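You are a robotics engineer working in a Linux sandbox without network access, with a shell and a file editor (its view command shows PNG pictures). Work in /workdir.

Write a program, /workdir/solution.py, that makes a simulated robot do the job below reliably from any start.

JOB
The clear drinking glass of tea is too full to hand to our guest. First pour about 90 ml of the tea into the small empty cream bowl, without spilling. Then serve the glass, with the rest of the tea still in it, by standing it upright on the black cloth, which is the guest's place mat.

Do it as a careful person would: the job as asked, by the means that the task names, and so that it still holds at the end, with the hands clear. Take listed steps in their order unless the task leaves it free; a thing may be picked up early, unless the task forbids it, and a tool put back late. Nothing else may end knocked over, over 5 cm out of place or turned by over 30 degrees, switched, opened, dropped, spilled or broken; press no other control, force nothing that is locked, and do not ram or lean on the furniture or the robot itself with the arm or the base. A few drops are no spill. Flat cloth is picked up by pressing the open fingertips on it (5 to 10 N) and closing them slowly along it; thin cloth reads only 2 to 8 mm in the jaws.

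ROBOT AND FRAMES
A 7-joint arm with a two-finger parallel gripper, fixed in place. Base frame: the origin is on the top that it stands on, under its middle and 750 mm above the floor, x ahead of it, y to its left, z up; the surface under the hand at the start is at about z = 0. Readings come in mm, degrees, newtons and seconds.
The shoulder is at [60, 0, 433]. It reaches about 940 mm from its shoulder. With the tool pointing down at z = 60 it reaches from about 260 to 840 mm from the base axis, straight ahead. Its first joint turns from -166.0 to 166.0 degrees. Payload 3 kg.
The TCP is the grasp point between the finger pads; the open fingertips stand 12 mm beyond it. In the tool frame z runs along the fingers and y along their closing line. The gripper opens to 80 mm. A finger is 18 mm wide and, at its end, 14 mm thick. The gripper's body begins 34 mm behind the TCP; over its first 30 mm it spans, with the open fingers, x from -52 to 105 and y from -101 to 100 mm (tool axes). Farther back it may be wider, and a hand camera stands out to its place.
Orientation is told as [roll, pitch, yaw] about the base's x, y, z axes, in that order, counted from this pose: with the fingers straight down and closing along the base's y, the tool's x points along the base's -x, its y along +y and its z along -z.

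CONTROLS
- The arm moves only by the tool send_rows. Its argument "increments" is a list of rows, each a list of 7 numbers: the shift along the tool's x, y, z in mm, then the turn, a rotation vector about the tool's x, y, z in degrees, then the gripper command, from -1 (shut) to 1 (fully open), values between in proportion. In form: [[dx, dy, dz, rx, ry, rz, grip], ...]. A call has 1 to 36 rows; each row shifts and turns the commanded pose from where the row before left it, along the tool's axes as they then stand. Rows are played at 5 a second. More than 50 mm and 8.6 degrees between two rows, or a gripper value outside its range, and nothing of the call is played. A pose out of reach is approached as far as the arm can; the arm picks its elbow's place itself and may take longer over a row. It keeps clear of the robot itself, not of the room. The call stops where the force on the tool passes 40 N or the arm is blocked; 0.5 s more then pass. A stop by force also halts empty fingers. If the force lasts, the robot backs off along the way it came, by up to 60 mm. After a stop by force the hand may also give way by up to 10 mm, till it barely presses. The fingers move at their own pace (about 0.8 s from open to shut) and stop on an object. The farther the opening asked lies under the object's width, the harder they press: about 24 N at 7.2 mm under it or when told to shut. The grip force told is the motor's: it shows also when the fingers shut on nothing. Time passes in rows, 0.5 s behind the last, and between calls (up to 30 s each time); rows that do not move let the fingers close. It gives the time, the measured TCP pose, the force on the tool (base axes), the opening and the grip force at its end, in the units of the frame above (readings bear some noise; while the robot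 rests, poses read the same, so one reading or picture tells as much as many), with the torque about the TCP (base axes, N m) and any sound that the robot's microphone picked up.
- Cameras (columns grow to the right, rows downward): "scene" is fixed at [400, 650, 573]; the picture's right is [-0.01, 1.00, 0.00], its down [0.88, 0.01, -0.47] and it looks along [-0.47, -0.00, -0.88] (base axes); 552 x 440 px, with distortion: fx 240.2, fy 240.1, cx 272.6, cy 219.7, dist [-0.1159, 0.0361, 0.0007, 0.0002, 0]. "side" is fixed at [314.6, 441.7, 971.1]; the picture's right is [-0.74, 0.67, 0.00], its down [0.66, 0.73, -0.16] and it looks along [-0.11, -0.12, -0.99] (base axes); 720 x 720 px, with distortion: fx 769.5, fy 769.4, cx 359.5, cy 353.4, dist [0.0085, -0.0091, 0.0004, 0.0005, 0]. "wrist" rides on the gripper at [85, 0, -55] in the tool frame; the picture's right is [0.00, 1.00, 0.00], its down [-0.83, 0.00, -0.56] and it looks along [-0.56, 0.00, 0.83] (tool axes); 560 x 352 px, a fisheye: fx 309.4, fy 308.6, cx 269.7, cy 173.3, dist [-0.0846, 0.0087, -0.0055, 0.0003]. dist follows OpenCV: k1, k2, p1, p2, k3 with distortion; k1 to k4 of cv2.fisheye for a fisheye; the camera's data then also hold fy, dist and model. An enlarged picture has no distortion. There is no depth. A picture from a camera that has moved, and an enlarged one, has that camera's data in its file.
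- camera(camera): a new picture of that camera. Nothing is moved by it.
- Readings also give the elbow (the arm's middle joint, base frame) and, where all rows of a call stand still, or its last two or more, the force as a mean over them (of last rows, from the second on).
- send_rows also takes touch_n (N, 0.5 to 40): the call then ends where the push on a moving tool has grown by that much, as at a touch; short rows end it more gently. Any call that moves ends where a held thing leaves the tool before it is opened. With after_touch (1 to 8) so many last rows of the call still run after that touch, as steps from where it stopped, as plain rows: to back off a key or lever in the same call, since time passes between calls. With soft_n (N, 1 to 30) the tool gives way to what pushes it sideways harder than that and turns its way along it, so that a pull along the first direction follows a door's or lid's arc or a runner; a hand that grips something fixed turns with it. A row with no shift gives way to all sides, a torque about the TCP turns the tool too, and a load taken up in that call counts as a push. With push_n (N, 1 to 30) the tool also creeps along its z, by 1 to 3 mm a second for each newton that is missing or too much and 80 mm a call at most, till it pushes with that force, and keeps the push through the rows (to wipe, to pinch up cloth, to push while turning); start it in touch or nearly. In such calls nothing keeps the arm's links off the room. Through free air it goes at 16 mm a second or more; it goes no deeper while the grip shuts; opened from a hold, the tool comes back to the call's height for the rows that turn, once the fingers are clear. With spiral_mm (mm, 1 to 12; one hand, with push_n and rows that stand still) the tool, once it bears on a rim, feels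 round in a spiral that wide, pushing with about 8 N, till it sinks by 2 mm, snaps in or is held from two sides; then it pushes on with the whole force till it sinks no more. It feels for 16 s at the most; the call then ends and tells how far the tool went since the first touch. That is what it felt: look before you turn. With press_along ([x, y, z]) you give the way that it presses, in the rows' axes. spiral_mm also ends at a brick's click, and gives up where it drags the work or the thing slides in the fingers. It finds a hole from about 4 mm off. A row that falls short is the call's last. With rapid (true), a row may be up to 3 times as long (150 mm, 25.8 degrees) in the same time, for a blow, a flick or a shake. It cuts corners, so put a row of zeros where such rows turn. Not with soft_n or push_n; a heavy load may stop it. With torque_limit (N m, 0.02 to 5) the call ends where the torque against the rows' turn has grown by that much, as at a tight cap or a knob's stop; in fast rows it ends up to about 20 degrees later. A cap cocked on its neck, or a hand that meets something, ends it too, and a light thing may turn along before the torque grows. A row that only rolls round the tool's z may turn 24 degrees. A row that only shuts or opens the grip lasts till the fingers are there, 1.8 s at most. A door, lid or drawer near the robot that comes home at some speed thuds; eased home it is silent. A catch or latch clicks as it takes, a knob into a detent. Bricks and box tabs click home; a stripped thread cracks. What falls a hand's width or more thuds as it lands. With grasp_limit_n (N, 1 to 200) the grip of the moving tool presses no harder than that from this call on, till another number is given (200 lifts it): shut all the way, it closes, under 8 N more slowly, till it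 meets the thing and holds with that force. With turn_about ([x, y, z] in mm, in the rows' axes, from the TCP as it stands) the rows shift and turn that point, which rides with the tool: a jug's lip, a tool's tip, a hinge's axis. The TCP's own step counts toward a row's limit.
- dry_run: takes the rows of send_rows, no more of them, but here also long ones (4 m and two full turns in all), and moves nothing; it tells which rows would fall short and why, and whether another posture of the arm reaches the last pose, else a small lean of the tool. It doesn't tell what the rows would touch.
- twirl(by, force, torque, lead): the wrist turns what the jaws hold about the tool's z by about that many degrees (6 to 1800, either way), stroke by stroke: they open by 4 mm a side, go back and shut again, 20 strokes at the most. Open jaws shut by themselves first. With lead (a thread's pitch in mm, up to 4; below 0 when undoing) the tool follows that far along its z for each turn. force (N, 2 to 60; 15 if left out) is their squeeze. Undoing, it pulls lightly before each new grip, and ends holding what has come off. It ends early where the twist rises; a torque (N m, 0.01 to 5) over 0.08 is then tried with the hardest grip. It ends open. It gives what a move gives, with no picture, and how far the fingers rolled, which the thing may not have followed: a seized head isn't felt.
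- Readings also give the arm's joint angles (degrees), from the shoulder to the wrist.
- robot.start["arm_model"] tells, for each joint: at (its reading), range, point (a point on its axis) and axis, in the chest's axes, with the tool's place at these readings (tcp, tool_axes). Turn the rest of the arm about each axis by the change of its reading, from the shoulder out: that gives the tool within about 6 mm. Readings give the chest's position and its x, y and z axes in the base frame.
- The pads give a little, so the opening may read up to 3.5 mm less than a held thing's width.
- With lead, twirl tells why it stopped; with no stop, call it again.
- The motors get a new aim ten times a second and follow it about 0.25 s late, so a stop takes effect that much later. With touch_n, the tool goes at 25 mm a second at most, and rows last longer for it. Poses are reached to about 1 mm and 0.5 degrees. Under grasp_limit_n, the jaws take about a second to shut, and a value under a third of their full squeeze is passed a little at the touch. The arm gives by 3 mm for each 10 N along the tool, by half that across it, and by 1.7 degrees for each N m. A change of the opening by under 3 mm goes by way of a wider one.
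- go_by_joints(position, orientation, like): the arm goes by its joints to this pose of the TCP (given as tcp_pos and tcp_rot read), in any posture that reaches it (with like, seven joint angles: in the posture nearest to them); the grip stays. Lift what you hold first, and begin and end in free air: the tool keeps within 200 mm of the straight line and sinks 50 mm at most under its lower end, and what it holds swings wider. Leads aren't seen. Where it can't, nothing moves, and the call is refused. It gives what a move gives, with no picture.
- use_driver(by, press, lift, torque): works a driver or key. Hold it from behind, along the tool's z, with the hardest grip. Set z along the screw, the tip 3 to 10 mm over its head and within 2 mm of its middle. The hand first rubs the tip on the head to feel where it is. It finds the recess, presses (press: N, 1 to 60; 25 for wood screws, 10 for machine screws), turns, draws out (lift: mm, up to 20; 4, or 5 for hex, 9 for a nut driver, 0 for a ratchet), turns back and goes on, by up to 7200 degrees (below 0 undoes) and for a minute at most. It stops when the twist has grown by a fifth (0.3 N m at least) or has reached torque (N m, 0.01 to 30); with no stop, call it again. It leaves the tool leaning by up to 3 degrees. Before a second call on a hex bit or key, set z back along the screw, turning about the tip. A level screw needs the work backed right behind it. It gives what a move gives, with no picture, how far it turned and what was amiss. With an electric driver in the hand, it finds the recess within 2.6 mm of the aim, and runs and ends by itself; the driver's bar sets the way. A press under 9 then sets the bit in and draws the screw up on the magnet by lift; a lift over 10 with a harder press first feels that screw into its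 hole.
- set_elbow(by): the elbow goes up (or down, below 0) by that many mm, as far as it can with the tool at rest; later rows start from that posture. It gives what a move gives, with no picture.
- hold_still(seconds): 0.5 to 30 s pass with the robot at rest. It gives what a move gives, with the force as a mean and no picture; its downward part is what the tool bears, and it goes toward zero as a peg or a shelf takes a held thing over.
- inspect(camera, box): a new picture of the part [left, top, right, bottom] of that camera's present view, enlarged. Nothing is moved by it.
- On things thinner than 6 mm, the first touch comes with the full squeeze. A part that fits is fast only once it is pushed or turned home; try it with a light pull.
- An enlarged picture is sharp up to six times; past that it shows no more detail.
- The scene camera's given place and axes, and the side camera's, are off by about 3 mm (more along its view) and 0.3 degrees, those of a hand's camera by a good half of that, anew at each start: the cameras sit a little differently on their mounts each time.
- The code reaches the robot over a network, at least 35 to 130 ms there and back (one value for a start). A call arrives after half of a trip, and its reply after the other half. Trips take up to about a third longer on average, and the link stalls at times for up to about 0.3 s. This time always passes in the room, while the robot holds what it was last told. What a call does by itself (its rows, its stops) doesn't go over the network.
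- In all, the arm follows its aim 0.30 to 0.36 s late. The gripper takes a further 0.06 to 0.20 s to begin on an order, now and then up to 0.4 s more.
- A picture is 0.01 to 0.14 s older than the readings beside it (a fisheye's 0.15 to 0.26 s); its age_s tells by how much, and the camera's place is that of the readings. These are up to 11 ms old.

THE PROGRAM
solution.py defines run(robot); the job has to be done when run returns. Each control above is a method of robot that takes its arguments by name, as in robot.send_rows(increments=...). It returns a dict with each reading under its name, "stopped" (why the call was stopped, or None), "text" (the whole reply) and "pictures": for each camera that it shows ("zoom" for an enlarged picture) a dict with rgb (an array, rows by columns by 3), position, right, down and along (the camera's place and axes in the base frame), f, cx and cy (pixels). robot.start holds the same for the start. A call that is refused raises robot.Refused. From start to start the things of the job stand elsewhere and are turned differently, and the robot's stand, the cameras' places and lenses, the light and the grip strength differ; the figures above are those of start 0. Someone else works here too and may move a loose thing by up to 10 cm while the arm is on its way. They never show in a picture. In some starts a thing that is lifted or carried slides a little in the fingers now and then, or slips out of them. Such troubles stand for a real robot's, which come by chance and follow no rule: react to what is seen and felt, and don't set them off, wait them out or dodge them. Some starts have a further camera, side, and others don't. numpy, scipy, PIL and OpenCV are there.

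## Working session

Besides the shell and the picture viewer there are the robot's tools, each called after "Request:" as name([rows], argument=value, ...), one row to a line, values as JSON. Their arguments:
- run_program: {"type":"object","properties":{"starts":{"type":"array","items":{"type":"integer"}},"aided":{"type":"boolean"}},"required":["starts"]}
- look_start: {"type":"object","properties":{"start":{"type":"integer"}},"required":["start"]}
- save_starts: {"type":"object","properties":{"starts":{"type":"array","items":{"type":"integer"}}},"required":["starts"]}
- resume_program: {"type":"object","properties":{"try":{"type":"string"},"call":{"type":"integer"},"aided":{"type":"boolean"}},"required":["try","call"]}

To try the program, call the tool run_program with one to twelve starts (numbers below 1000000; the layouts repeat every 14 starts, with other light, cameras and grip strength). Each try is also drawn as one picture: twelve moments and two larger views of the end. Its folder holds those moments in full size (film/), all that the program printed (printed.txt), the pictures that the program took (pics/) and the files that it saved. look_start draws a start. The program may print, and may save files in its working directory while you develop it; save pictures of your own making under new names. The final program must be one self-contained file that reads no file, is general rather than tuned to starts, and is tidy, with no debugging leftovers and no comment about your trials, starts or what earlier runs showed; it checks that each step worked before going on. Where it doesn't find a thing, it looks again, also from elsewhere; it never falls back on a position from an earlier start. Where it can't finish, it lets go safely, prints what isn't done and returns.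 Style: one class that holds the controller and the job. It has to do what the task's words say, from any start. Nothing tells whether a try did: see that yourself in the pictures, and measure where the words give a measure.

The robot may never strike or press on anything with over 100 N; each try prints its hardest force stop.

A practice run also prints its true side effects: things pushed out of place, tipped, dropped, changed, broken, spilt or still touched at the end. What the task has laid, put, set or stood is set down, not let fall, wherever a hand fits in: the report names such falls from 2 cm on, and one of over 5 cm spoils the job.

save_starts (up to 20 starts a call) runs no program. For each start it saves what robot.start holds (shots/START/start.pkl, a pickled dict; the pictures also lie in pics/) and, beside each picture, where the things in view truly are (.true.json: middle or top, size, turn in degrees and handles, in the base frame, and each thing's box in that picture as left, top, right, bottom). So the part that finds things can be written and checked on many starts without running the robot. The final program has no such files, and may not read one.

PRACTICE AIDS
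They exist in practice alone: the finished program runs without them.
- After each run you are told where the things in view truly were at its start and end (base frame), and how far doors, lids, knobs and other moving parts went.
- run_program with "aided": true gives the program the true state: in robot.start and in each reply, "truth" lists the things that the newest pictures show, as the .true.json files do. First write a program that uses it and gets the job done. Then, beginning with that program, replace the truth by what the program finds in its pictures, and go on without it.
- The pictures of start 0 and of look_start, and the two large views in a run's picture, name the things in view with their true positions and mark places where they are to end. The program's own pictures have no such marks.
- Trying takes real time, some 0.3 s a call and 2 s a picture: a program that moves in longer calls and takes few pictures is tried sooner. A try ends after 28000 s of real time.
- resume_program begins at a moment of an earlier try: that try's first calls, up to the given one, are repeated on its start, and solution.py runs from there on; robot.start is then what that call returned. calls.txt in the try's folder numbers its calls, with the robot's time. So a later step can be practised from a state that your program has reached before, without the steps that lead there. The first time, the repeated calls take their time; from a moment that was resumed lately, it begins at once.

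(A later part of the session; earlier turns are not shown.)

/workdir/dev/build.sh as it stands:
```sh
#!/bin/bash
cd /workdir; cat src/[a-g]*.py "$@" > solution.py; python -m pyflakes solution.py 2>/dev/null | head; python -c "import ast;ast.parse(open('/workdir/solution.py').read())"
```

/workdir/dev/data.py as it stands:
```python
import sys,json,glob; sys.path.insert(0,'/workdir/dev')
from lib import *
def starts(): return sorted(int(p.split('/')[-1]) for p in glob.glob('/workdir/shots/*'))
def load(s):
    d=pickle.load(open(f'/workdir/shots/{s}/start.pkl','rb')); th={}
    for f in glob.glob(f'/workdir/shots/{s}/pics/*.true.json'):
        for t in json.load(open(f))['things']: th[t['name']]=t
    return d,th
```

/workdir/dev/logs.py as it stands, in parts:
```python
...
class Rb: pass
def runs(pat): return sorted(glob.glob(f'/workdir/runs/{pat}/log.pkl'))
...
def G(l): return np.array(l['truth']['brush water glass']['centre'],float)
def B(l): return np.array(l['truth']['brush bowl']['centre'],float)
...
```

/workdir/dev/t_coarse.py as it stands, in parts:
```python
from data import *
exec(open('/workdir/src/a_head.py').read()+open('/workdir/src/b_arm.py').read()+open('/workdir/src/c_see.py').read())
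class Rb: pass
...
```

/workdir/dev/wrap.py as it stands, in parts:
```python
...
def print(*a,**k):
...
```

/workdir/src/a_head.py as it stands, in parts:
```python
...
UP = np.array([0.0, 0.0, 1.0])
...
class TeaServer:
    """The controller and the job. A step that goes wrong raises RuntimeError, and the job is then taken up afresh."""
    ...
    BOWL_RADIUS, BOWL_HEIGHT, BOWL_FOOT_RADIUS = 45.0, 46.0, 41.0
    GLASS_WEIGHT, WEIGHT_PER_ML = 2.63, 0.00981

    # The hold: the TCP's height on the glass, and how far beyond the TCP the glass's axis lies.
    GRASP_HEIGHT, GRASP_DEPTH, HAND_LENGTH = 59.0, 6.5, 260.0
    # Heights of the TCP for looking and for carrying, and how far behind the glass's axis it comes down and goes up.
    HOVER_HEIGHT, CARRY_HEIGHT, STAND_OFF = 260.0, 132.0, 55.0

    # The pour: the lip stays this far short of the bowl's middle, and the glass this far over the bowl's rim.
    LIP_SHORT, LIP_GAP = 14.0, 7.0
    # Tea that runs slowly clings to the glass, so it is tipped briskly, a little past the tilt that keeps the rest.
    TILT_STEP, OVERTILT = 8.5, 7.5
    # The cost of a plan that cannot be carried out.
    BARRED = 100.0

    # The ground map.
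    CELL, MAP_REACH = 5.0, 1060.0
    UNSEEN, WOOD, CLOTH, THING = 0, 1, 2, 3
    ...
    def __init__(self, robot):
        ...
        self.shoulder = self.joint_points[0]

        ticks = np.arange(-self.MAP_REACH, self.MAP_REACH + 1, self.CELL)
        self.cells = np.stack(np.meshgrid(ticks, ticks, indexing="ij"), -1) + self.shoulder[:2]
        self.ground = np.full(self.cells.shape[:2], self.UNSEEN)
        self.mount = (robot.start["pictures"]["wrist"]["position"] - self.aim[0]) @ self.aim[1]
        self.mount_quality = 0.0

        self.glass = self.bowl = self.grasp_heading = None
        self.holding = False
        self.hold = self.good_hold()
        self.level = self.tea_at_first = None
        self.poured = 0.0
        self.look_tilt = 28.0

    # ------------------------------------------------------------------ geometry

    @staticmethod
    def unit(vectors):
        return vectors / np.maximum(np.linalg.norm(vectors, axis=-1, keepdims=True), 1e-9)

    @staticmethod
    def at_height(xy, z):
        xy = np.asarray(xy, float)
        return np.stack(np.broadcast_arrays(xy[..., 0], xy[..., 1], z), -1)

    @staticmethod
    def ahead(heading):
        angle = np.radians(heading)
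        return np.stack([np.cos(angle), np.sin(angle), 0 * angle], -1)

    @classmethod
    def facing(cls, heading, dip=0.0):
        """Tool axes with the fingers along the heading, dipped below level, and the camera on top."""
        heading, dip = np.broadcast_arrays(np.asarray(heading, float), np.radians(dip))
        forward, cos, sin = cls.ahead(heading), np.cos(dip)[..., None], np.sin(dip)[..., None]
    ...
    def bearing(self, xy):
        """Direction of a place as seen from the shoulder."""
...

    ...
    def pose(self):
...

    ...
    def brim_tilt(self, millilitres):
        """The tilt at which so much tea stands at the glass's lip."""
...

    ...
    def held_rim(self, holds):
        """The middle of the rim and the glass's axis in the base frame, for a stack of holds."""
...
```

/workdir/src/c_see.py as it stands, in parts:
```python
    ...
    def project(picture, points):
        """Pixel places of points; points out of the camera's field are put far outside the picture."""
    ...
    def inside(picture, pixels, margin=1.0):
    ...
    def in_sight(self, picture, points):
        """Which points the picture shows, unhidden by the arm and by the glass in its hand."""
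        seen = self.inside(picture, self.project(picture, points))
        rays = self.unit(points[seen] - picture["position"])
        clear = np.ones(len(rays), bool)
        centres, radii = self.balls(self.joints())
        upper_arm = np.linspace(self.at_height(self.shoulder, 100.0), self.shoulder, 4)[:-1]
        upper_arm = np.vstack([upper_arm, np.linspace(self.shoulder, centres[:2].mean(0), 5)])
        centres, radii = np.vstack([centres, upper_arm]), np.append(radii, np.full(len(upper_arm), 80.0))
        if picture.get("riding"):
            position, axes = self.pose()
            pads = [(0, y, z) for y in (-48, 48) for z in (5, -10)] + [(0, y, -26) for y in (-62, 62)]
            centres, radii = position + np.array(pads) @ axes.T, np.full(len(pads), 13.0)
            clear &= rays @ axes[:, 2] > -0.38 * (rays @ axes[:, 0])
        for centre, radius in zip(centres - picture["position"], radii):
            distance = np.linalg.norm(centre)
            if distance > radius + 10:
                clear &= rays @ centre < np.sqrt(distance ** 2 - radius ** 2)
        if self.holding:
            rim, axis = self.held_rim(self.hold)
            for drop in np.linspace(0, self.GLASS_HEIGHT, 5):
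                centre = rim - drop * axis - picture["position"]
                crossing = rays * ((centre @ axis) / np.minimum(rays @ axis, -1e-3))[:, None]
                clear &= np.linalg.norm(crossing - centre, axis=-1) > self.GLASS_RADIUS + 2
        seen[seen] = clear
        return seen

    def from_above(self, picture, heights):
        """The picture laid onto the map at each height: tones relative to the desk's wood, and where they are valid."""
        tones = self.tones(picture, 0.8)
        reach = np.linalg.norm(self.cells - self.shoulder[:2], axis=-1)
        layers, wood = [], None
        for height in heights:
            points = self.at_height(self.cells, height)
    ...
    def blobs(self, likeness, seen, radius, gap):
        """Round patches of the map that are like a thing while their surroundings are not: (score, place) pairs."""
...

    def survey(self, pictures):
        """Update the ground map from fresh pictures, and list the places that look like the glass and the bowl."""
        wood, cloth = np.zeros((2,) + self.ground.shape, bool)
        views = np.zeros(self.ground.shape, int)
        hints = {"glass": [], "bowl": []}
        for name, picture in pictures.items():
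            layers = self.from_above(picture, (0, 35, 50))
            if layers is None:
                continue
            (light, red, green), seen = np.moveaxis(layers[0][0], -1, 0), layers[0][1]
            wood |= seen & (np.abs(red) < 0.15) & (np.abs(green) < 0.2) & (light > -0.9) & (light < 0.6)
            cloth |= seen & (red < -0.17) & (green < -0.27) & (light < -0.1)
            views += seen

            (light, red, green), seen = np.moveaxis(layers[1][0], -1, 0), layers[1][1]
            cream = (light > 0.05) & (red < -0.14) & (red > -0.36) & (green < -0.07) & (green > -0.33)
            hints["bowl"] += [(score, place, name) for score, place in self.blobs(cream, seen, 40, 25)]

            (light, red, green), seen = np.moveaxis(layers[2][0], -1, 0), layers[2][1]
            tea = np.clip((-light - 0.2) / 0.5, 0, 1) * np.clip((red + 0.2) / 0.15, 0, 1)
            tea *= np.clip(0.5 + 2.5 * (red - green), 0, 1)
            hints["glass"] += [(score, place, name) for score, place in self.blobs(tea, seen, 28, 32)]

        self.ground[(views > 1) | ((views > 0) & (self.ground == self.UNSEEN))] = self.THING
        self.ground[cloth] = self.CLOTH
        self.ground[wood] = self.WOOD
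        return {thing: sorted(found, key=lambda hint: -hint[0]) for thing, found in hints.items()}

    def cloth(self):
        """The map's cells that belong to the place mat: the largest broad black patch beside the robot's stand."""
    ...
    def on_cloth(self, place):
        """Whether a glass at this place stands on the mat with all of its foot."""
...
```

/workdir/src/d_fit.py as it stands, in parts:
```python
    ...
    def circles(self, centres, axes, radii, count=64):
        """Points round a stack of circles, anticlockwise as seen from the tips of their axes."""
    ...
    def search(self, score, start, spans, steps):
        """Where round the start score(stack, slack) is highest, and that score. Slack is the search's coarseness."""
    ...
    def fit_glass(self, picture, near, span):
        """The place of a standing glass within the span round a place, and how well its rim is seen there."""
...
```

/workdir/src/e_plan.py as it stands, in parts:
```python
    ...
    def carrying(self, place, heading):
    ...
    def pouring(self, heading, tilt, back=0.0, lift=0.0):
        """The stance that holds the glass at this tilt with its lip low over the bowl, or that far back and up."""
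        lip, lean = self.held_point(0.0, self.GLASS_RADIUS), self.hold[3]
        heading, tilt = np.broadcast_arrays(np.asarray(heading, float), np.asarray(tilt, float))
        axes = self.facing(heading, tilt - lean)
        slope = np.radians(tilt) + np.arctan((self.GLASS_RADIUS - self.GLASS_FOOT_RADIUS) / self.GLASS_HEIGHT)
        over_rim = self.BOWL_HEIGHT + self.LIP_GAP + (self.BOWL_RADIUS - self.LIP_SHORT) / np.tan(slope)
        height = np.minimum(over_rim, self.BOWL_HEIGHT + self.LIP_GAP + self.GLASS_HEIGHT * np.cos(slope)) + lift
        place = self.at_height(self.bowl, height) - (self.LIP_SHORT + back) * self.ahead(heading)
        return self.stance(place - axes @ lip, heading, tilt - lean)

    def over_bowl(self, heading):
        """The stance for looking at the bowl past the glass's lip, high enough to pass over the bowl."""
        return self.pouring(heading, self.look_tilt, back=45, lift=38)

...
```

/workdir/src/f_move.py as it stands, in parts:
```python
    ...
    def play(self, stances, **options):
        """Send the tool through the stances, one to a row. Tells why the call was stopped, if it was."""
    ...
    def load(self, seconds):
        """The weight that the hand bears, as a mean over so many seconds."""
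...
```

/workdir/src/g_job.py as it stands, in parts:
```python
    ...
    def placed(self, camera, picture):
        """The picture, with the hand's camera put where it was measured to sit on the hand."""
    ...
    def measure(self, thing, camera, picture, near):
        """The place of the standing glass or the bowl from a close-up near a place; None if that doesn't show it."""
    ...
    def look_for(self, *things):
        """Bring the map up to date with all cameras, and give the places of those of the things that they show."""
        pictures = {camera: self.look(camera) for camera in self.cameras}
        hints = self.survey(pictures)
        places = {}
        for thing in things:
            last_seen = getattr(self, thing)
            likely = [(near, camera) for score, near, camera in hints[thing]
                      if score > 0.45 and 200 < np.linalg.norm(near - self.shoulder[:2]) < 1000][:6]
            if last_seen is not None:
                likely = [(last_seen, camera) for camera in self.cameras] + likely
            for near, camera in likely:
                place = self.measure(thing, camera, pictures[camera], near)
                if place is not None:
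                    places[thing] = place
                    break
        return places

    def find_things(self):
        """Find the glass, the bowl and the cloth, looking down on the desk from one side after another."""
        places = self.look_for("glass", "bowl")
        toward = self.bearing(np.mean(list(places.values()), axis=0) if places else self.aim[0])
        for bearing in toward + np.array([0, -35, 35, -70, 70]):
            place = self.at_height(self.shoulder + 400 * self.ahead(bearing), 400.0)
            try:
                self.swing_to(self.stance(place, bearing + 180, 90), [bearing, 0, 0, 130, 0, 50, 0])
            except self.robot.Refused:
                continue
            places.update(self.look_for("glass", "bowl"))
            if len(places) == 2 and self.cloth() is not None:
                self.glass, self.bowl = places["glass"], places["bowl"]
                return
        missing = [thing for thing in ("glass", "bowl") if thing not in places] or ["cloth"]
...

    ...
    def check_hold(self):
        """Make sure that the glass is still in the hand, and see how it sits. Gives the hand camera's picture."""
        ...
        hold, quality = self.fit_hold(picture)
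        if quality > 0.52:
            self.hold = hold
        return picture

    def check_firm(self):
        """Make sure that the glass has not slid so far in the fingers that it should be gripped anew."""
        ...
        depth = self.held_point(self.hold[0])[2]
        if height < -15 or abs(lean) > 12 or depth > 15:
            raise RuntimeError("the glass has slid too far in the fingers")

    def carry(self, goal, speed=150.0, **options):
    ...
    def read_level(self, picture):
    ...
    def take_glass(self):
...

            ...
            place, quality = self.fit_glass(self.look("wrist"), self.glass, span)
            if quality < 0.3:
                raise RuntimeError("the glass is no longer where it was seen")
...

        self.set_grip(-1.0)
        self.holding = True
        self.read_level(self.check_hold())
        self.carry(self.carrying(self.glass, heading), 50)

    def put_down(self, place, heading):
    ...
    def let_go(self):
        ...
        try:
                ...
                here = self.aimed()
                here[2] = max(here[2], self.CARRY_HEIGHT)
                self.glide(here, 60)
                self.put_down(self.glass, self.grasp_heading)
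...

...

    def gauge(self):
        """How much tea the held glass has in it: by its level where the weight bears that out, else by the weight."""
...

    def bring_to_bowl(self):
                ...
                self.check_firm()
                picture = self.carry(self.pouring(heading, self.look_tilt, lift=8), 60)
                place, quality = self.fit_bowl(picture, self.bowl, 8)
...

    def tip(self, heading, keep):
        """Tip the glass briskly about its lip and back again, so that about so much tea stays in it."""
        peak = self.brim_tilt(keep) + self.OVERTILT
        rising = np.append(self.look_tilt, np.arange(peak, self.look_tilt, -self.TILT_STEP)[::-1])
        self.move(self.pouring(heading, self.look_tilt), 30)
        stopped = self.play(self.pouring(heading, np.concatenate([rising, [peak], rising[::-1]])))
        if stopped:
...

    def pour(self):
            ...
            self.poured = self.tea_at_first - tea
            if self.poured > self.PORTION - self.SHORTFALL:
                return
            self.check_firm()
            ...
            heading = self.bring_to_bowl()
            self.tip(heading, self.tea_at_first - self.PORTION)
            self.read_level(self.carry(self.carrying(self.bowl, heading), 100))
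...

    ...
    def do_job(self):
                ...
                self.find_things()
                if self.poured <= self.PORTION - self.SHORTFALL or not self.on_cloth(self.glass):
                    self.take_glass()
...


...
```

```bash
cd /workdir/runs && cut -c1-170 013_start13/log.txt | sed -n '28,200p' | grep -v 'brim\|fit_bowl.* 0\.[0-4]'; echo; cut -c1-170 013_start2/log.txt | sed -n '24,52p' | grep -v 'brim'
```

```text
    #26 plan_pour -> (0.09, -32.17, [-90.1, 53.2, 25.7, 121.3, 138.4, 70.2, -9.7]) 
[27 146s] send_25 t70.3  [349.0, -435.1, 134.4] q [-89, 33, 23, 136, 143, 45, -2] F [-0.3, 0.2, -5.0] w 77.0 29.2 
    #28 fit_hold -> ([33.2, 0.0, 5.7, 0.8], 0.91)  err [1.7, -0.5, -0.8] tilt 28.4 true 28
    #28 fit_bowl -> ([449.3, -492.2], 1.00)  err [1.3, -1.2]
[29 164s] send_8 t74.5  [391.2, -455.9, 104.3] q [-85, 42, 23, 127, 146, 43, -6] F [-0.4, 1.3, -4.8] w 77.0 28.8 
    #30 fit_hold -> ([32.9, 0.1, 2.9, -5.3], 0.70)  err [1.8, 0.4, -0.6] tilt 21.8 true 21
    #30 fit_bowl -> ([448.2, -494.3], 0.51)  err [0.2, -3.3]
[31 179s] send_7 t78.3  [353.5, -432.1, 133.4] q [-87, 32, 23, 135, 145, 38, -2] F [0.4, -0.2, -4.6] w 77.0 29.0 
    #32 fit_hold -> ([32.7, -0.1, 2.8, -5.6], 0.83)  err [0.7, -0.3, -0.3] tilt 27.4 true 27
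    #36 fit_bowl -> ([447.3, -489.7], 1.00)  err [-0.7, 1.3]
    #36 look_for bowl -> {bowl:[447.3, -489.7]} 
    #36 plan_pour -> (0.30, 8.33, [-94.3, 57.6, 27.1, 105.6, 82.5, 62.6, 21.3]) 
[37 211s] send_11 t85.5  [335.6, -506.8, 135.1] q [-90, 41, 17, 116, 73, 48, 32] F [0.2, 1.0, -4.6] w 77.0 28.9 
    #38 fit_hold -> ([33.0, 0.0, 2.2, -5.6], 0.78)  err [1.6, -0.0, -1.3] tilt 28.0 true 28
[39 226s] send_7 t89.3  [381.9, -500.9, 104.5] q [-87, 47, 20, 112, 75, 43, 31] F [-0.4, 0.2, -5.2] w 77.0 29.2 
    #40 fit_hold -> ([31.8, 0.3, 0.1, -11.7], 0.78)  err [0.5, 0.1, -0.3] tilt 21.8 true 23
    #40 fit_bowl -> ([448.7, -490.5], 1.00)  err [0.7, 0.5]
[41 236s] send_2 t92.3  [381.9, -500.7, 99.0] q [-84, 46, 19, 112, 73, 38, 34] F [0.4, 1.5, -5.0] w 77.0 29.2 
[42 256s] send_13 t95.7  [380.7, -502.0, 99.0] q [-85, 46, 20, 112, 72, 37, 35] F [0.1, 0.9, -3.5] w 77.0 29.3 
[43 263s] send_5 t97.5  [337.8, -507.9, 136.0] q [-88, 39, 18, 117, 69, 42, 37] F [0.6, 0.0, -3.5] w 77.0 28.8 
[44 269s] send_9 t100.1  [443.3, -492.8, 132.6] q [-94, 55, 28, 107, 82, 56, 23] F [0.6, -1.1, -4.0] w 77.0 28.6 
    #45 fit_hold -> ([31.9, 0.2, 0.4, -11.5], 0.70)  err [1.1, 0.2, -0.3] tilt 0.4 true 1
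    #45 fit_level -> (36.70, 0.84)  ml 93.0
[46 308s] hold_ t112.1  [443.2, -492.7, 132.4] q [-94, 55, 28, 107, 82, 56, 23] F [-0.08, -0.08, -3.53] w 77.0 29.0 
    #46 load -> 3.53  ml 91.7
    #46 gauge -> 92.96 
    #49 look_for -> {} 
    #49 plan_serving -> (0.16, [500.1, -119.9], 24.74) 
[50 343s] send_20 t119.3  [494.4, -122.8, 131.2] q [-87, 50, 42, 142, 105, 49, -11] F [-0.2, 0.4, -3.5] w 77.0 29.5 
    #51 fit_hold -> ([31.8, 0.3, 0.6, -11.3], 0.59)  err [0.6, 0.1, -0.4] tilt 0.2 true 1
[52 363s] send_10 t124.0  [494.1, -123.2, 80.0] q [-83, 58, 37, 136, 102, 50, -14] F [-1.1, 0.5, -2.9] w 77.0 28.9 
    #53 fit_hold -> ([30.8, -0.5, 1.0, -12.3], 0.54)  err [-0.5, -0.5, 0.3] tilt 1.1 true 1
[54 399s] send_19 t129.1 stopped in row 14: the force on the tool changed by as much  [495.4, -124.7, 62.4] q [-82, 61, 36, 134, 102, 49, -15] F [0.4, 0.5, -3.3] w 77.0 2
[55 410s] send_1 t130.8  [495.4, -124.7, 62.4] q [-82, 61, 36, 134, 102, 49, -15] F [-0.12, -0.08, -0.43] w 80.1 0.1 
[56 413s] send_2 t132.0  [489.5, -126.3, 62.1] q [-82, 61, 35, 134, 101, 49, -15] F [0.1, -0.4, 0.2] w 80.1 0.1 
[57 417s] send_9 t134.6  [449.5, -145.0, 61.8] q [-86, 58, 32, 137, 96, 52, -13] F [0.3, 0.6, -0.1] w 80.1 0.0 
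[58 422s] send_10 t137.4  [449.5, -144.2, 258.0] q [-97, 0, 60, 159, 108, 57, 22] F [0.9, 0.0, 0.5] w 80.1 0.1 
[59 427s] send_5 t139.2  [372.3, -176.5, 258.1] q [-102, -7, 50, 165, 95, 67, 22] F [0.8, 0.0, -0.1] w 80.1 0.0 
    #63 fit_glass -> ([501.2, -121.2, 88.3], 0.67)  err [-1.8, -0.2]
    #63 look_for glass -> {glass:[501.2, -121.2]} 
    #63 on_cloth -> False 
PRINT Setback: the glass is not seen standing on the cloth.
    #67 fit_glass -> ([501.2, -121.2, 88.3], 0.68)  err [-1.8, -0.2]
    #68 fit_bowl -> ([447.2, -489.7], 1.00)  err [-0.8, 1.3]
    #68 look_for glass bowl -> {glass:[501.2, -121.2], bowl:[447.2, -489.7]} 
[69 465s] go_by t147.0  [382.5, -237.8, 400.2] q [-36, -24, -1, 148, 0, 56, 0] F [0.2, -0.4, 0.6] w 80.1 0.0 
    #73 fit_glass -> ([501.1, -121.1, 88.0], 0.67)  err [-1.9, -0.1]
    #74 fit_bowl -> ([447.2, -489.8], 1.00)  err [-0.8, 1.2]
    #74 look_for glass bowl -> {glass:[501.1, -121.1], bowl:[447.2, -489.8]} 
    #74 on_cloth -> False 
    #74 plan_posture -> (34.63, [-10.4, 3.1, -44.8, 155.8, 81.2, 68.9, 23.7]) 
[75 514s] go_by t160.6  [385.7, -200.6, 260.1] q [-22, 2, -34, 156, 81, 68, 24] F [-0.6, -0.9, 0.0] w 80.1 0.0 
    #76 fit_mount -> ([83.9, -0.5, -55.2], 0.95) 
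    #77 fit_glass -> ([502.5, -121.4, 91.0], 0.53)  err [-0.5, -0.4]
[78 528s] send_8 t163.8  [457.4, -151.3, 131.4] q [-30, 46, -17, 138, 103, 102, 1] F [0.2, -0.2, -0.2] w 80.1 0.1 
    #79 fit_glass -> ([501.9, -121.4, 92.4], 0.34)  err [-1.1, -0.4]
[80 551s] send_14 t168.4  [457.9, -151.9, 58.2] q [-32, 59, -15, 128, 105, 104, -2] F [-1.0, 0.4, 0.4] w 80.1 0.0 
    #81 fit_glass -> ([503.2, -121.2, 92.4], 0.47)  err [0.2, -0.2]
[82 581s] send_8 t171.0  [478.2, -137.9, 58.3] q [-30, 58, -13, 128, 107, 102, -2] F [-0.2, -1.0, -0.1] w 80.1 0.0 
    #83 fit_glass -> ([502.8, -121.4, 92.7], 0.54)  err [-0.2, -0.4]
[84 617s] send_7 t173.4  [497.5, -124.0, 59.2] q [-29, 58, -11, 127, 110, 100, -1] F [-0.1, 0.5, -0.5] w 80.1 0.0 
[85 626s] send_1 t175.3  [497.5, -124.5, 59.3] q [-29, 58, -11, 127, 110, 100, -1] F [0.42, 0.05, 0.2] w 75.7 28.8 
    #86 fit_hold -> ([32.8, -0.7, 6.5, -0.3], 0.55)  err [0.5, -0.5, 1.0] tilt 0.4 true 0
    #86 fit_level -> (36.48, 0.49)  ml 92.2
[87 654s] send_11 t180.0  [498.5, -124.6, 130.5] q [-28, 45, -13, 136, 109, 98, 2] F [-0.8, -0.1, -3.3] w 75.6 28.8 
    #88 fit_hold -> ([33.1, 0.4, 6.4, -0.2], 0.68)  err [0.9, 0.8, 0.8] tilt 0.3 true 0
[89 694s] hold_ t192.2  [498.6, -124.7, 130.5] q [-28, 45, -13, 136, 109, 98, 2] F [0.11, 0.01, -3.52] w 75.6 28.9 
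    #89 load -> 3.52  ml 90.7
    #89 gauge -> 92.18 
    #92 look_for -> {} 
    #92 plan_serving -> (0.47, [580.1, -179.9], 40.91) 
[93 712s] send_5 t196.3  [576.2, -182.8, 130.3] q [-28, 51, -13, 118, 104, 96, 15] F [-1.1, -0.4, -3.6] w 75.6 29.4 
    #94 fit_hold -> ([33.4, 0.7, 6.3, 0.0], 0.74)  err [1.0, 0.3, 0.1] tilt 0.6 true 0
[95 725s] send_10 t200.8  [574.8, -182.6, 79.5] q [-29, 60, -12, 112, 106, 98, 12] F [0.3, -0.7, -3.3] w 75.6 28.8 
    #96 fit_hold -> ([33.2, 0.5, 6.2, 0.1], 0.58)  err [0.1, 0.4, 0.6] tilt 0.5 true 0
[97 748s] send_18 t205.7 stopped in row 14: the force on the tool changed by as much  [575.4, -182.1, 59.3] q [-29, 63, -12, 109, 106, 98, 12] F [-0.2, 0.3, -3.3] w 75.6 
[98 756s] send_1 t207.4  [575.5, -182.2, 58.5] q [-30, 63, -12, 109, 106, 98, 11] F [0.3, 0.1, 0.0] w 80.1 0.0 
[99 760s] send_2 t208.6  [571.8, -185.9, 59.3] q [-30, 63, -12, 109, 105, 98, 11] F [-0.6, -0.5, 0.5] w 80.1 0.1 
[100 773s] send_9 t211.2  [537.1, -215.5, 59.2] q [-33, 63, -14, 109, 102, 101, 10] F [-0.2, -0.1, 0.3] w 80.1 0.1 
[101 777s] send_11 t214.2  [537.1, -214.1, 259.8] q [-16, 19, -26, 134, 89, 71, 32] F [-0.2, 0.4, 0.3] w 80.1 0.0 
[102 780s] send_5 t216.0  [473.7, -270.3, 259.6] q [-22, 20, -31, 134, 81, 78, 30] F [-0.4, 0.0, -0.8] w 80.1 0.1 
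    #106 fit_glass -> ([578.2, -178.3, 88.2], 0.64)  err [-1.8, -0.3]
    #106 look_for glass -> {glass:[578.2, -178.3]} 
    #106 on_cloth -> True 
PRINT Done: about 95 ml are in the bowl, and the glass stands on the cloth.

[26 128s] hold_ t61.0  [383.8, 665.6, 131.0] q [83, 60, -13, 96, -137, 64, -8] F [-0.01, 0.09, -4.46] w 76.8 26.8 
    #26 load -> 4.46  ml 186.5
    #26 gauge -> 189.72 
    #26 plan_pour -> (0.16, 23.52, [88.6, 45.0, -13.6, 137.8, -125.2, 83.2, 7.1]) 
[27 141s] send_17 t65.7  [256.5, 365.2, 136.7] q [87, 24, -8, 152, -124, 57, -1] F [0.1, 0.5, -4.0] w 75.6 24.2 
    #28 fit_hold -> ([30.3, 0.1, 10.0, 0.8], 0.83)  err [0.1, 0.6, 0.9] tilt 28.5 true 29
    #28 fit_bowl -> ([364.5, 410.3], 0.99)  err [1.5, 1.3]
[29 158s] send_7 t69.5  [298.7, 382.3, 107.6] q [84, 32, -11, 145, -129, 56, 2] F [0.4, 0.5, -5.0] w 75.6 22.7 
    #30 fit_hold -> ([30.4, 0.2, 10.1, 0.9], 0.74)  err [0.4, 0.6, 1.3] tilt 28.0 true 28
    #30 fit_bowl -> ([364.1, 410.1], 0.98)  err [1.1, 1.1]
[31 169s] send_3 t72.4  [298.4, 382.0, 99.7] q [84, 34, -11, 144, -130, 56, 2] F [0.0, 0.8, -4.9] w 75.6 22.7 
[32 187s] send_13 t75.8  [297.1, 382.7, 100.1] q [84, 34, -11, 144, -129, 56, 2] F [-0.2, -0.3, -2.9] w 75.5 22.8 
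[33 191s] send_5 t77.5  [256.2, 365.6, 138.4] q [88, 24, -9, 152, -123, 58, -1] F [0.2, -0.6, -3.7] w 75.7 23.4 
[34 194s] send_9 t80.1  [355.7, 406.9, 132.1] q [89, 45, -14, 138, -125, 83, 7] F [-1.2, 0.2, -4.1] w 75.7 23.3 
    #35 fit_hold -> ([28.8, 0.3, 8.4, -10.2], 0.82)  err [0.1, 0.1, 0.8] tilt 10.4 true 10
    #35 fit_level -> (42.18, 0.91)  ml 112.9
[36 209s] hold_ t92.0  [355.3, 406.7, 131.9] q [89, 45, -14, 138, -125, 84, 7] F [-0.05, 0.04, -3.73] w 75.7 23.8 
    #36 load -> 3.73  ml 112.1
    #36 gauge -> 112.93 
    #39 look_for -> {} 
    #39 plan_serving -> (4.23, [180.1, 520.0], 57.01) 
[40 223s] send_11 t97.4  [172.4, 509.6, 135.8] q [99, 37, -9, 141, -146, 75, 3] F [-0.3, 0.7, -3.6] w 75.8 24.0 
    #41 fit_hold -> ([27.6, 0.0, 10.2, -6.2], 0.76)  err [0.9, 0.4, 0.8] tilt 3.7 true 4
[42 232s] send_10 t102.3  [172.1, 510.9, 86.7] q [99, 48, -7, 135, -144, 83, 6] F [-0.2, 0.1, -3.4] w 75.8 24.0 
    #43 fit_hold -> ([27.6, 0.0, 10.1, -6.4], 0.73)  err [0.5, -0.2, 0.9] tilt 0.2 true 0
[44 243s] send_22 t107.5 stopped in row 15: the force on the tool changed by as much  [171.9, 510.3, 66.2] q [98, 52, -6, 133, -143, 85, 7] F [0.0, -0.1, -3.1] w 75.8 24.
[45 246s] send_1 t108.6  [171.9, 510.3, 66.2] q [98, 52, -6, 133, -143, 85, 7] F [-0.2, 0.1, -0.3] w 79.7 0.1 
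```

View /workdir/runs/013_start13/film.png

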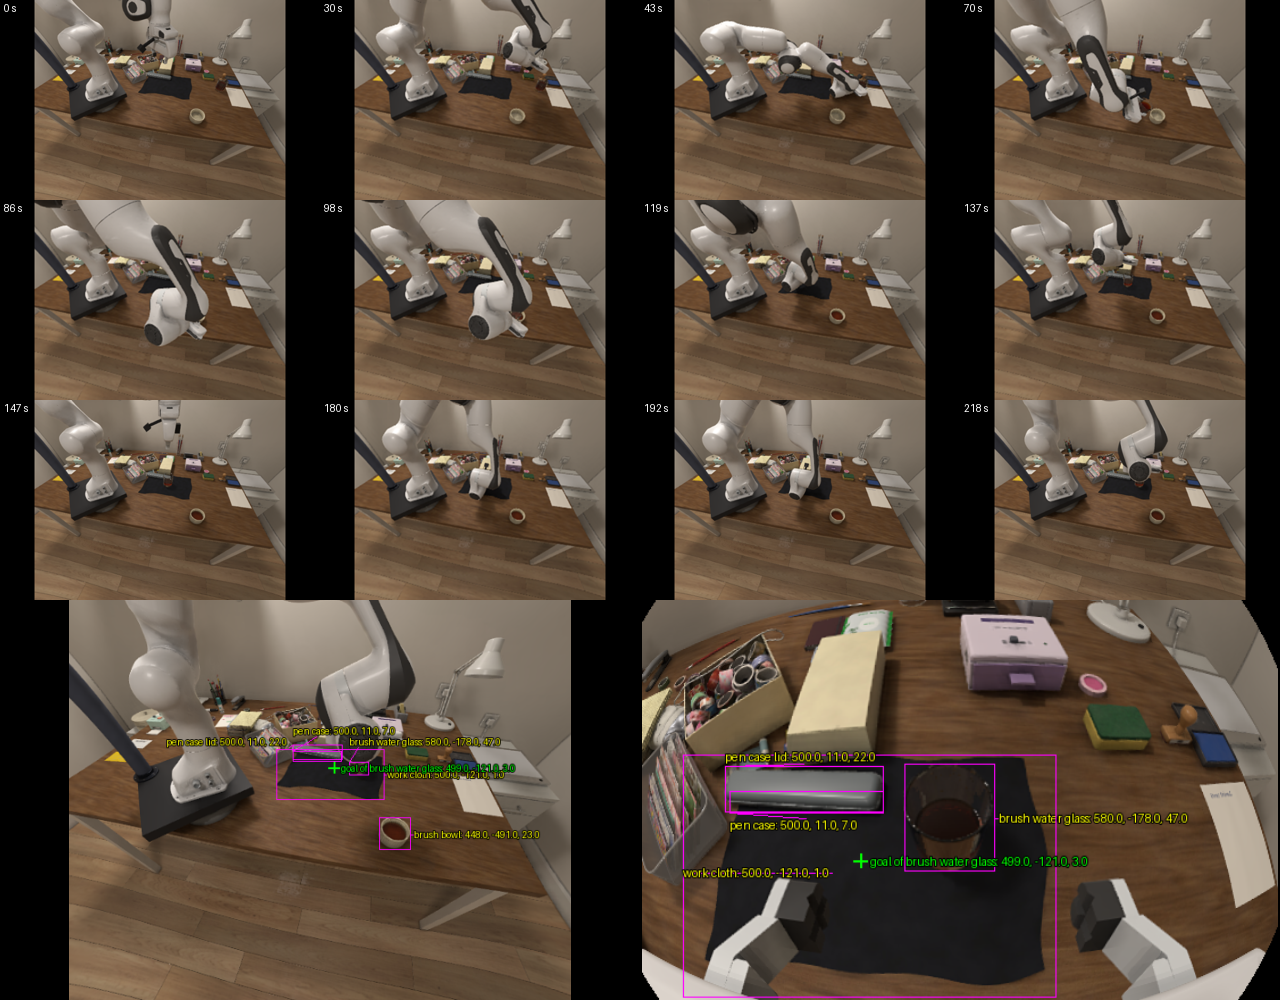

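```bash
cd /workdir && cat > dev/sub.py <<'E'
def sub(f,a,b):
    f='/workdir/src/'+f; s=open(f).read(); assert s.count(a)==1,(f,s.count(a),a); open(f,'w').write(s.replace(a,b))
E
cd dev && python - <<'E'
from sub import sub
sub('a_head.py','''    # The pour: the lip stays this far short of the bowl's middle, and the glass this far over the bowl's rim.
    LIP_SHORT, LIP_GAP = 14.0, 7.0''','''    # The pour: the lip stays this far short of the bowl's middle, and the glass's wall this far from the bowl's rim.
    LIP_SHORT, WALL_GAP = 15.0, 10.0''')
sub('e_plan.py','''        slope = np.radians(tilt) + np.arctan((self.GLASS_RADIUS - self.GLASS_FOOT_RADIUS) / self.GLASS_HEIGHT)
        over_rim = self.BOWL_HEIGHT + self.LIP_GAP + (self.BOWL_RADIUS - self.LIP_SHORT) / np.tan(slope)
        height = np.minimum(over_rim, self.BOWL_HEIGHT + self.LIP_GAP + self.GLASS_HEIGHT * np.cos(slope)) + lift
''','''        cos, sin = np.cos(np.radians(tilt)), np.sin(np.radians(tilt))
        wall_clear = (self.WALL_GAP + (self.BOWL_RADIUS - self.LIP_SHORT) * cos) / np.maximum(sin, 0.01)
        foot_clear = self.WALL_GAP + self.GLASS_HEIGHT * cos
        height = self.BOWL_HEIGHT + np.minimum(wall_clear, foot_clear) + lift
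''')
sub('e_plan.py','back=45, lift=38','back=45, lift=22')
sub('c_see.py','''        if self.holding:
            rim, axis = self.held_rim(self.hold)
            for drop in np.linspace(0, self.GLASS_HEIGHT, 5):
                centre = rim - drop * axis - picture["position"]
                crossing = rays * ((centre @ axis) / np.minimum(rays @ axis, -1e-3))[:, None]
                clear &= np.linalg.norm(crossing - centre, axis=-1) > self.GLASS_RADIUS + 2
        seen[seen] = clear
        return seen
''','''        if self.holding:
            clear &= self.past_glass(picture, points[seen], *self.held_rim(self.hold), 2.0)
        seen[seen] = clear
        return seen

    def past_glass(self, picture, points, rim, axis, margin):
        """Which points the camera sees past a glass with this rim and axis, and not through it."""
        rays = self.unit(points - picture["position"])
        clear = np.ones(rays.shape[:-1], bool)
        for drop in np.linspace(0, self.GLASS_HEIGHT, 7):
            centre = rim - drop * axis - picture["position"]
            crossing = rays * ((centre @ axis) / np.minimum(rays @ axis, -1e-3))[..., None]
            clear &= np.linalg.norm(crossing - centre, axis=-1) > self.GLASS_RADIUS + margin
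        return clear
''')
sub('c_see.py','''layers[0][1]
''','''layers[0][1]
            if self.glass is not None and not self.holding:
                rim = self.at_height(self.glass, self.GLASS_RIM_HEIGHT)
                seen &= self.past_glass(picture, self.at_height(self.cells, 0.0), rim, UP, 10.0)
''')
sub('g_job.py','''        places = {}
        for thing in things:''','''        if self.poured > 0:
            hints["bowl"] = hints["glass"][:4] + hints["bowl"]
        places = {}
        for thing in things:''')
sub('g_job.py','''        toward = self.bearing(''','''        if self.enough_poured():
            places.setdefault("bowl", self.bowl)
        toward = self.bearing(''')
sub('g_job.py','''        if quality > 0.52:
            self.hold = hold''','''        if quality > 0.4:
            self.hold = hold''')
sub('g_job.py','''        if height < -15 or abs(lean) > 12 or depth > 15:''','''        if height < -15 or abs(lean) > 12 or depth > 16 or self.now["width"] > self.gripped_width + 2:''')
sub('g_job.py','''        self.holding = True
        self.read_level(self.check_hold())
        self.carry(self.carrying(self.glass, heading), 50)
''','''        self.holding, self.gripped_width = True, self.now["width"]
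        self.read_level(self.check_hold())
        self.carry(self.carrying(self.glass, heading), 50)
        self.check_firm()
''')
sub('a_head.py',"self.grasp_heading = None","self.grasp_heading = self.gripped_width = None")
sub('g_job.py','''                here[2] = max(here[2], self.CARRY_HEIGHT)
''','''                here[2] = max(here[2], self.carrying(self.glass, self.grasp_heading)[2])
''')
sub('g_job.py','''self.carry(self.pouring(heading, self.look_tilt, lift=8), 60)''','''self.carry(self.pouring(heading, self.look_tilt), 60)''')
sub('g_job.py','''    def tip(self, heading, keep):
        """Tip the glass briskly about its lip and back again, so that about so much tea stays in it."""
        peak = self.brim_tilt(keep) + self.OVERTILT
''','''    def tip(self, heading, tea, amount):
        """Tip the glass with so much tea in it briskly about its lip and back, so that about that amount runs out."""
        peak = self.brim_tilt(tea - amount) + self.OVERTILT * amount / self.PORTION
''')
sub('g_job.py',"self.tip(heading, self.tea_at_first - self.PORTION)","self.tip(heading, tea, self.PORTION - self.poured)")
sub('g_job.py',"            if self.poured > self.PORTION - self.SHORTFALL:\n","            if self.enough_poured():\n")
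sub('g_job.py',"if self.poured <= self.PORTION - self.SHORTFALL or not self.on_cloth(self.glass):","if not (self.enough_poured() and self.on_cloth(self.glass)):")
sub('g_job.py','''    def gauge(self):''','''    def enough_poured(self):
        return self.poured > self.PORTION - self.SHORTFALL

    def gauge(self):''')
E
cat > lg.py <<'E'
from logs import *
def open2(f):
    L=pickle.load(open(f,'rb')); r=Rb(); r.start=dict(L[0]['state'],pictures={l['name'].split('_')[-1]:l['pic'] for l in L if l['call']==0}); t=TeaServer(r)
    return t,L
def at(t,l):
    t.now=l['state']; t.aim=t.pose()
    if l['mount'] is not None: t.mount=l['mount']; t.hold=l['hold']; t.holding=l['holding']
    cam=[c for c in('wrist','scene','side') if c in l['name']][0]
    return t.placed(cam,l['pic'])
E
cat > t_neg.py <<'E'
from lg import *
rng=np.random.default_rng(0)
for f in runs('013*'):
    t,L=open2(f); out=''
    for c,span in((16,8),(18,3),(20,3)):
        l=[l for l in L if l['call']==c][0]; p=at(t,l); qs=[]
        for k in range(12):
            a=rng.uniform(0,6.28); d=rng.uniform(15,70)
            x=G(l)[:2]+d*np.array([np.cos(a),np.sin(a)])
            vis=t.inside(p,t.project(p,t.circles(t.at_height(x,90.),UP,38.))).mean()
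            if vis>0.95: qs.append(t.fit_glass(p,x,span)[1])
        out+=f' | {c}: true {t.fit_glass(p,G(l)[:2],span)[1]:.2f} false max {max(qs):.2f} n{len(qs)}'
    print(f[-20:],out)
t,L=open2(runs('013_start111')[0])
P={}
for l in L:
    if l['call'] in(98,99,100): P[l['name'].split('_')[-1]]=at(t,l); ll=l
h=t.survey(P); print(B(ll),G(ll)); print([(round(float(s),2),p.round(),c) for s,p,c in h['glass'][:7]])
t,L=open2(runs('013_start13')[0])
for calls,g in(((1,2,3),None),((7,8,9),None),((47,48,49),None),((60,61,62),1),((70,71,72),1)):
    P={}
    for l in L:
        if l['call'] in calls and 'zoom' not in l['name']: P[l['name'].split('_')[-1]]=at(t,l); ll=l
    if g: t.glass=np.array([500,-120.])
    t.survey(P); c=t.cloth(); print(list(P),None if c is None else c.sum()*25,t.on_cloth([501,-121]))
E
python t_neg.py
```

```text
013_start104/log.pkl  | 16: true 0.62 false max 0.55 n8 | 18: true 0.42 false max 0.21 n12 | 20: true 0.52 false max 0.17 n10
013_start111/log.pkl  | 16: true 0.74 false max 0.17 n7 | 18: true 0.45 false max 0.36 n11 | 20: true 0.65 false max 0.17 n9
/013_start13/log.pkl  | 16: true 0.69 false max 0.15 n8 | 18: true 0.41 false max 0.18 n11 | 20: true 0.64 false max 0.20 n10
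s/013_start2/log.pkl  | 16: true 0.65 false max 0.27 n8 | 18: true 0.57 false max 0.10 n11 | 20: true 0.63 false max 0.14 n10
[ 496. -488.   23.] [ 824. -412.   46.]
[(0.91, array([ 825., -415.]), 'side'), (0.76, array([ 790., -390.]), 'wrist'), (0.71, array([ 785., -420.]), 'scene'), (0.5, array([ 770., -155.]), 'scene'), (0.37, array([ 485., -490.]), 'scene'), (0.35, array([ 485., -485.]), 'side'), (0.35, array([ 485., -475.]), 'wrist')]
['side', 'scene', 'wrist'] 95225 True
['side', 'scene', 'wrist'] 95025 True
['side', 'scene', 'wrist'] 97400 True
['side', 'scene', 'wrist'] 98325 True
['side', 'scene', 'wrist'] 95550 True
```

```bash
cd /workdir/dev && python - <<'E'
from sub import sub
sub('c_see.py','''            (light, red, green), seen = np.moveaxis(layers[1][0], -1, 0), layers[1][1]
            cream = (light > 0.05) & (red < -0.14) & (red > -0.36) & (green < -0.07) & (green > -0.33)
            hints["bowl"] += [(score, place, name) for score, place in self.blobs(cream, seen, 40, 25)]

            (light, red, green), seen = np.moveaxis(layers[2][0], -1, 0), layers[2][1]
            tea = np.clip((-light - 0.2) / 0.5, 0, 1) * np.clip((red + 0.2) / 0.15, 0, 1)
            tea *= np.clip(0.5 + 2.5 * (red - green), 0, 1)
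            hints["glass"] += [(score, place, name) for score, place in self.blobs(tea, seen, 28, 32)]
''','''            tones, seen = layers[1]
            bowl = self.like_cream(tones)
            if self.tipped:
                bowl = np.maximum(bowl, self.like_tea(tones))
            hints["bowl"] += [(score, place, name) for score, place in self.blobs(bowl, seen, 40, 25)]

            tones, seen = layers[2]
            hints["glass"] += [(score, place, name) for score, place in self.blobs(self.like_tea(tones), seen, 28, 32)]
''')
sub('c_see.py','''    def survey(self, pictures):''','''    @staticmethod
    def like_cream(tones):
        light, red, green = np.moveaxis(tones, -1, 0)
        return (light > 0.05) & (red < -0.14) & (red > -0.36) & (green < -0.07) & (green > -0.33)

    @staticmethod
    def like_tea(tones):
        light, red, green = np.moveaxis(tones, -1, 0)
        return np.clip([(-light - 0.2) / 0.5, (red + 0.2) / 0.15, 0.5 + 2.5 * (red - green)], 0, 1).prod(0)

    def survey(self, pictures):''')
sub('a_head.py',"        self.poured = 0.0\n","        self.tipped, self.poured = False, 0.0\n")
sub('g_job.py','''        if self.poured > 0:
            hints["bowl"] = hints["glass"][:4] + hints["bowl"]
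''','')
sub('g_job.py','''        stopped = self.play(self.pouring(heading, np.concatenate(''','''        self.tipped = True
        stopped = self.play(self.pouring(heading, np.concatenate(''')
sub('g_job.py',"if quality < 0.3:","if quality < 0.28:")
sub('g_job.py',"< 1000][:6]","< 1000][:8]")
E
cat > t_neg2.py <<'E'
from lg import *
t,L=open2(runs('013_start111')[0]); t.tipped=True
P={}
for l in L:
    if l['call'] in(98,99,100): P[l['name'].split('_')[-1]]=at(t,l); ll=l
h=t.survey(P); print(B(ll),G(ll)); print([(round(float(s),2),p.round().tolist(),c) for s,p,c in h['bowl'][:12]])
im=[cv2.resize(P[c]['rgb'][...,::-1],None,fx=500/P[c]['rgb'].shape[0],fy=500/P[c]['rgb'].shape[0]) for c in P]
cv2.imwrite('m.png',np.hstack(im))
E
python t_neg2.py
```

```text
[ 496. -488.   23.] [ 824. -412.   46.]
[(0.59, [180.0, -480.0], 'side'), (0.58, [500.0, 170.0], 'wrist'), (0.53, [490.0, -480.0], 'wrist'), (0.51, [380.0, 390.0], 'scene'), (0.5, [505.0, -480.0], 'scene'), (0.5, [740.0, 180.0], 'scene'), (0.49, [495.0, -495.0], 'side'), (0.49, [640.0, 375.0], 'scene'), (0.48, [480.0, -765.0], 'scene'), (0.47, [1120.0, 120.0], 'scene'), (0.45, [1055.0, 225.0], 'wrist'), (0.43, [730.0, 160.0], 'wrist')]
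```

View /workdir/dev/m.png

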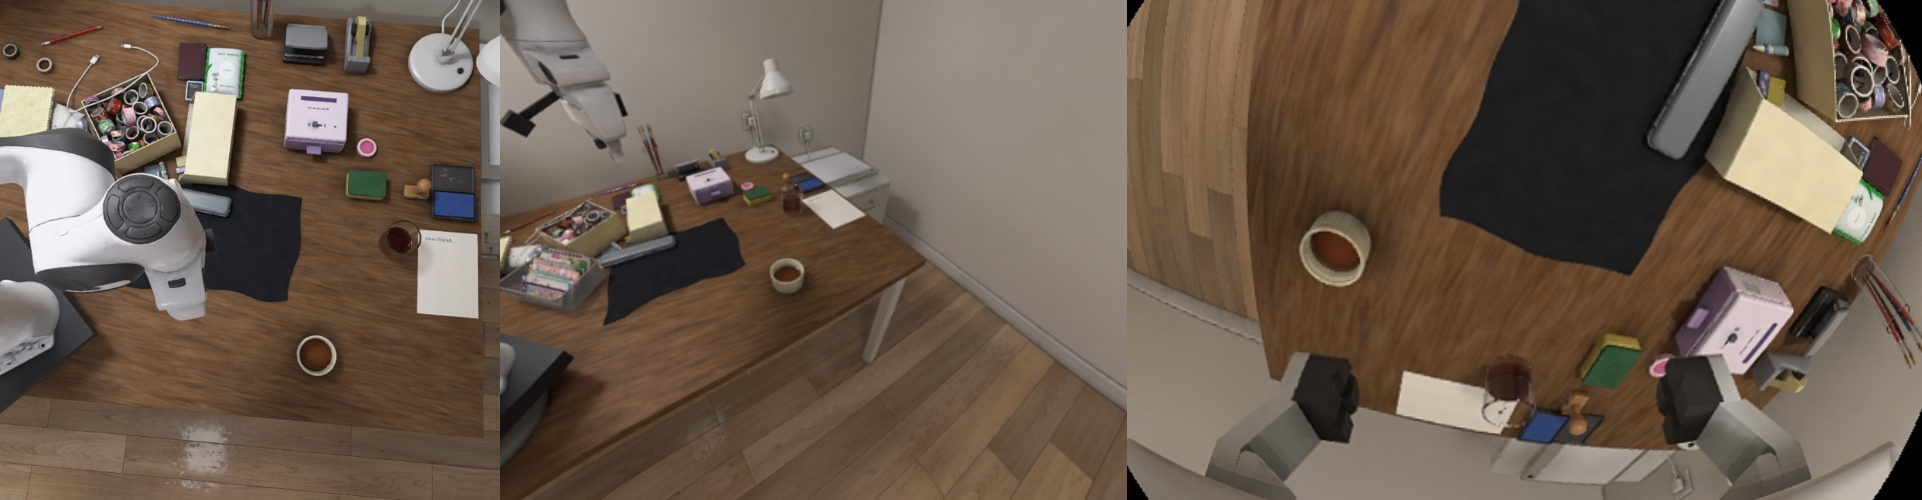

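```bash
cd /workdir/dev && python - <<'E'
from sub import sub
s=open('/workdir/src/g_job.py').read()
a=s.index('        places = {}\n        for thing in things:'); b=s.index('    def find_things')
s=s[:a]+'''        places = {}
        for thing in things:
            for near, camera in self.likely_places(getattr(self, thing), hints[thing]):
                place = self.measure(thing, camera, pictures[camera], near)
                if place is not None:
                    places[thing] = place
                    break
        return places

    def likely_places(self, last_seen, hints):
        """Where and with which camera to look closer: where a thing was last seen, round there, then within reach."""
        ranked = []
        for score, near, camera in hints:
            if last_seen is not None and np.linalg.norm(near - last_seen) < 150:
                score += 0.5
            if score > 0.45 and 200 < np.linalg.norm(near - self.shoulder[:2]) < 1000:
                ranked.append((score, near, camera))
        ranked.sort(key=lambda hint: -hint[0])
        first = [] if last_seen is None else [(last_seen, camera) for camera in self.cameras]
        return first + [(near, camera) for _, near, camera in ranked[:8]]

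'''+s[b:]
open('/workdir/src/g_job.py','w').write(s)
sub('c_see.py','''        return {thing: sorted(found, key=lambda hint: -hint[0]) for thing, found in hints.items()}''','''        return hints''')
E
./build.sh dev/wrap.py
cat > sm.py <<'E'
import sys,glob,re
for f in sorted(glob.glob(f'/workdir/runs/{sys.argv[1]}*/log.txt')):
    L=open(f).read().split('\n'); out=[]; last=None; w=None; tip=False
    for i,l in enumerate(L):
        m=re.search(r'fit_hold -> \(\[(.*?)\], (.*?)\)(?:.*tilt (\S+) true (\S+))?',l)
        if m:
            last=[float(x) for x in m[1].split(',')]; tr=(m[3],m[4])
            if tip: out.append(f'after x{last[0]:.0f} z{last[2]:.0f} l{last[3]:.1f}'); tip=False
        if 'brim_tilt' in l and 'fit_bowl' in L[i-1]:
            t=[re.search(r' t(\S+)',x)[1] for x in L[i+1:i+4] if x.startswith('[')][:2]
            out.append(f'TIP x{last[0]:.0f} z{last[2]:.0f} l{last[3]:.1f} ({tr[0]}/{tr[1]}) b{l.split()[-1]} dt{float(t[-1])-float(t[0]):.1f}'); tip=True
        m=re.search(r'load -> .* ml (\S+)',l)
        if m: w=m[1]
        m=re.search(r'gauge -> (\S+)',l)
        if m: out.append(f'V{float(m[1]):.0f}/w{float(w):.0f}')
        if 'MOVED' in l or 'REFUSED' in l: out.append(l.strip()[:90])
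        if l.startswith('PRINT'): out.append('<'+l[6:50]+'>')
        m=re.search(r'plan_serving -> \((.*?),',l)
        if m: out.append('sc'+m[1])
    print(f.split('/')[-2],' | '.join(out))
E
```

```text
(no output)
```

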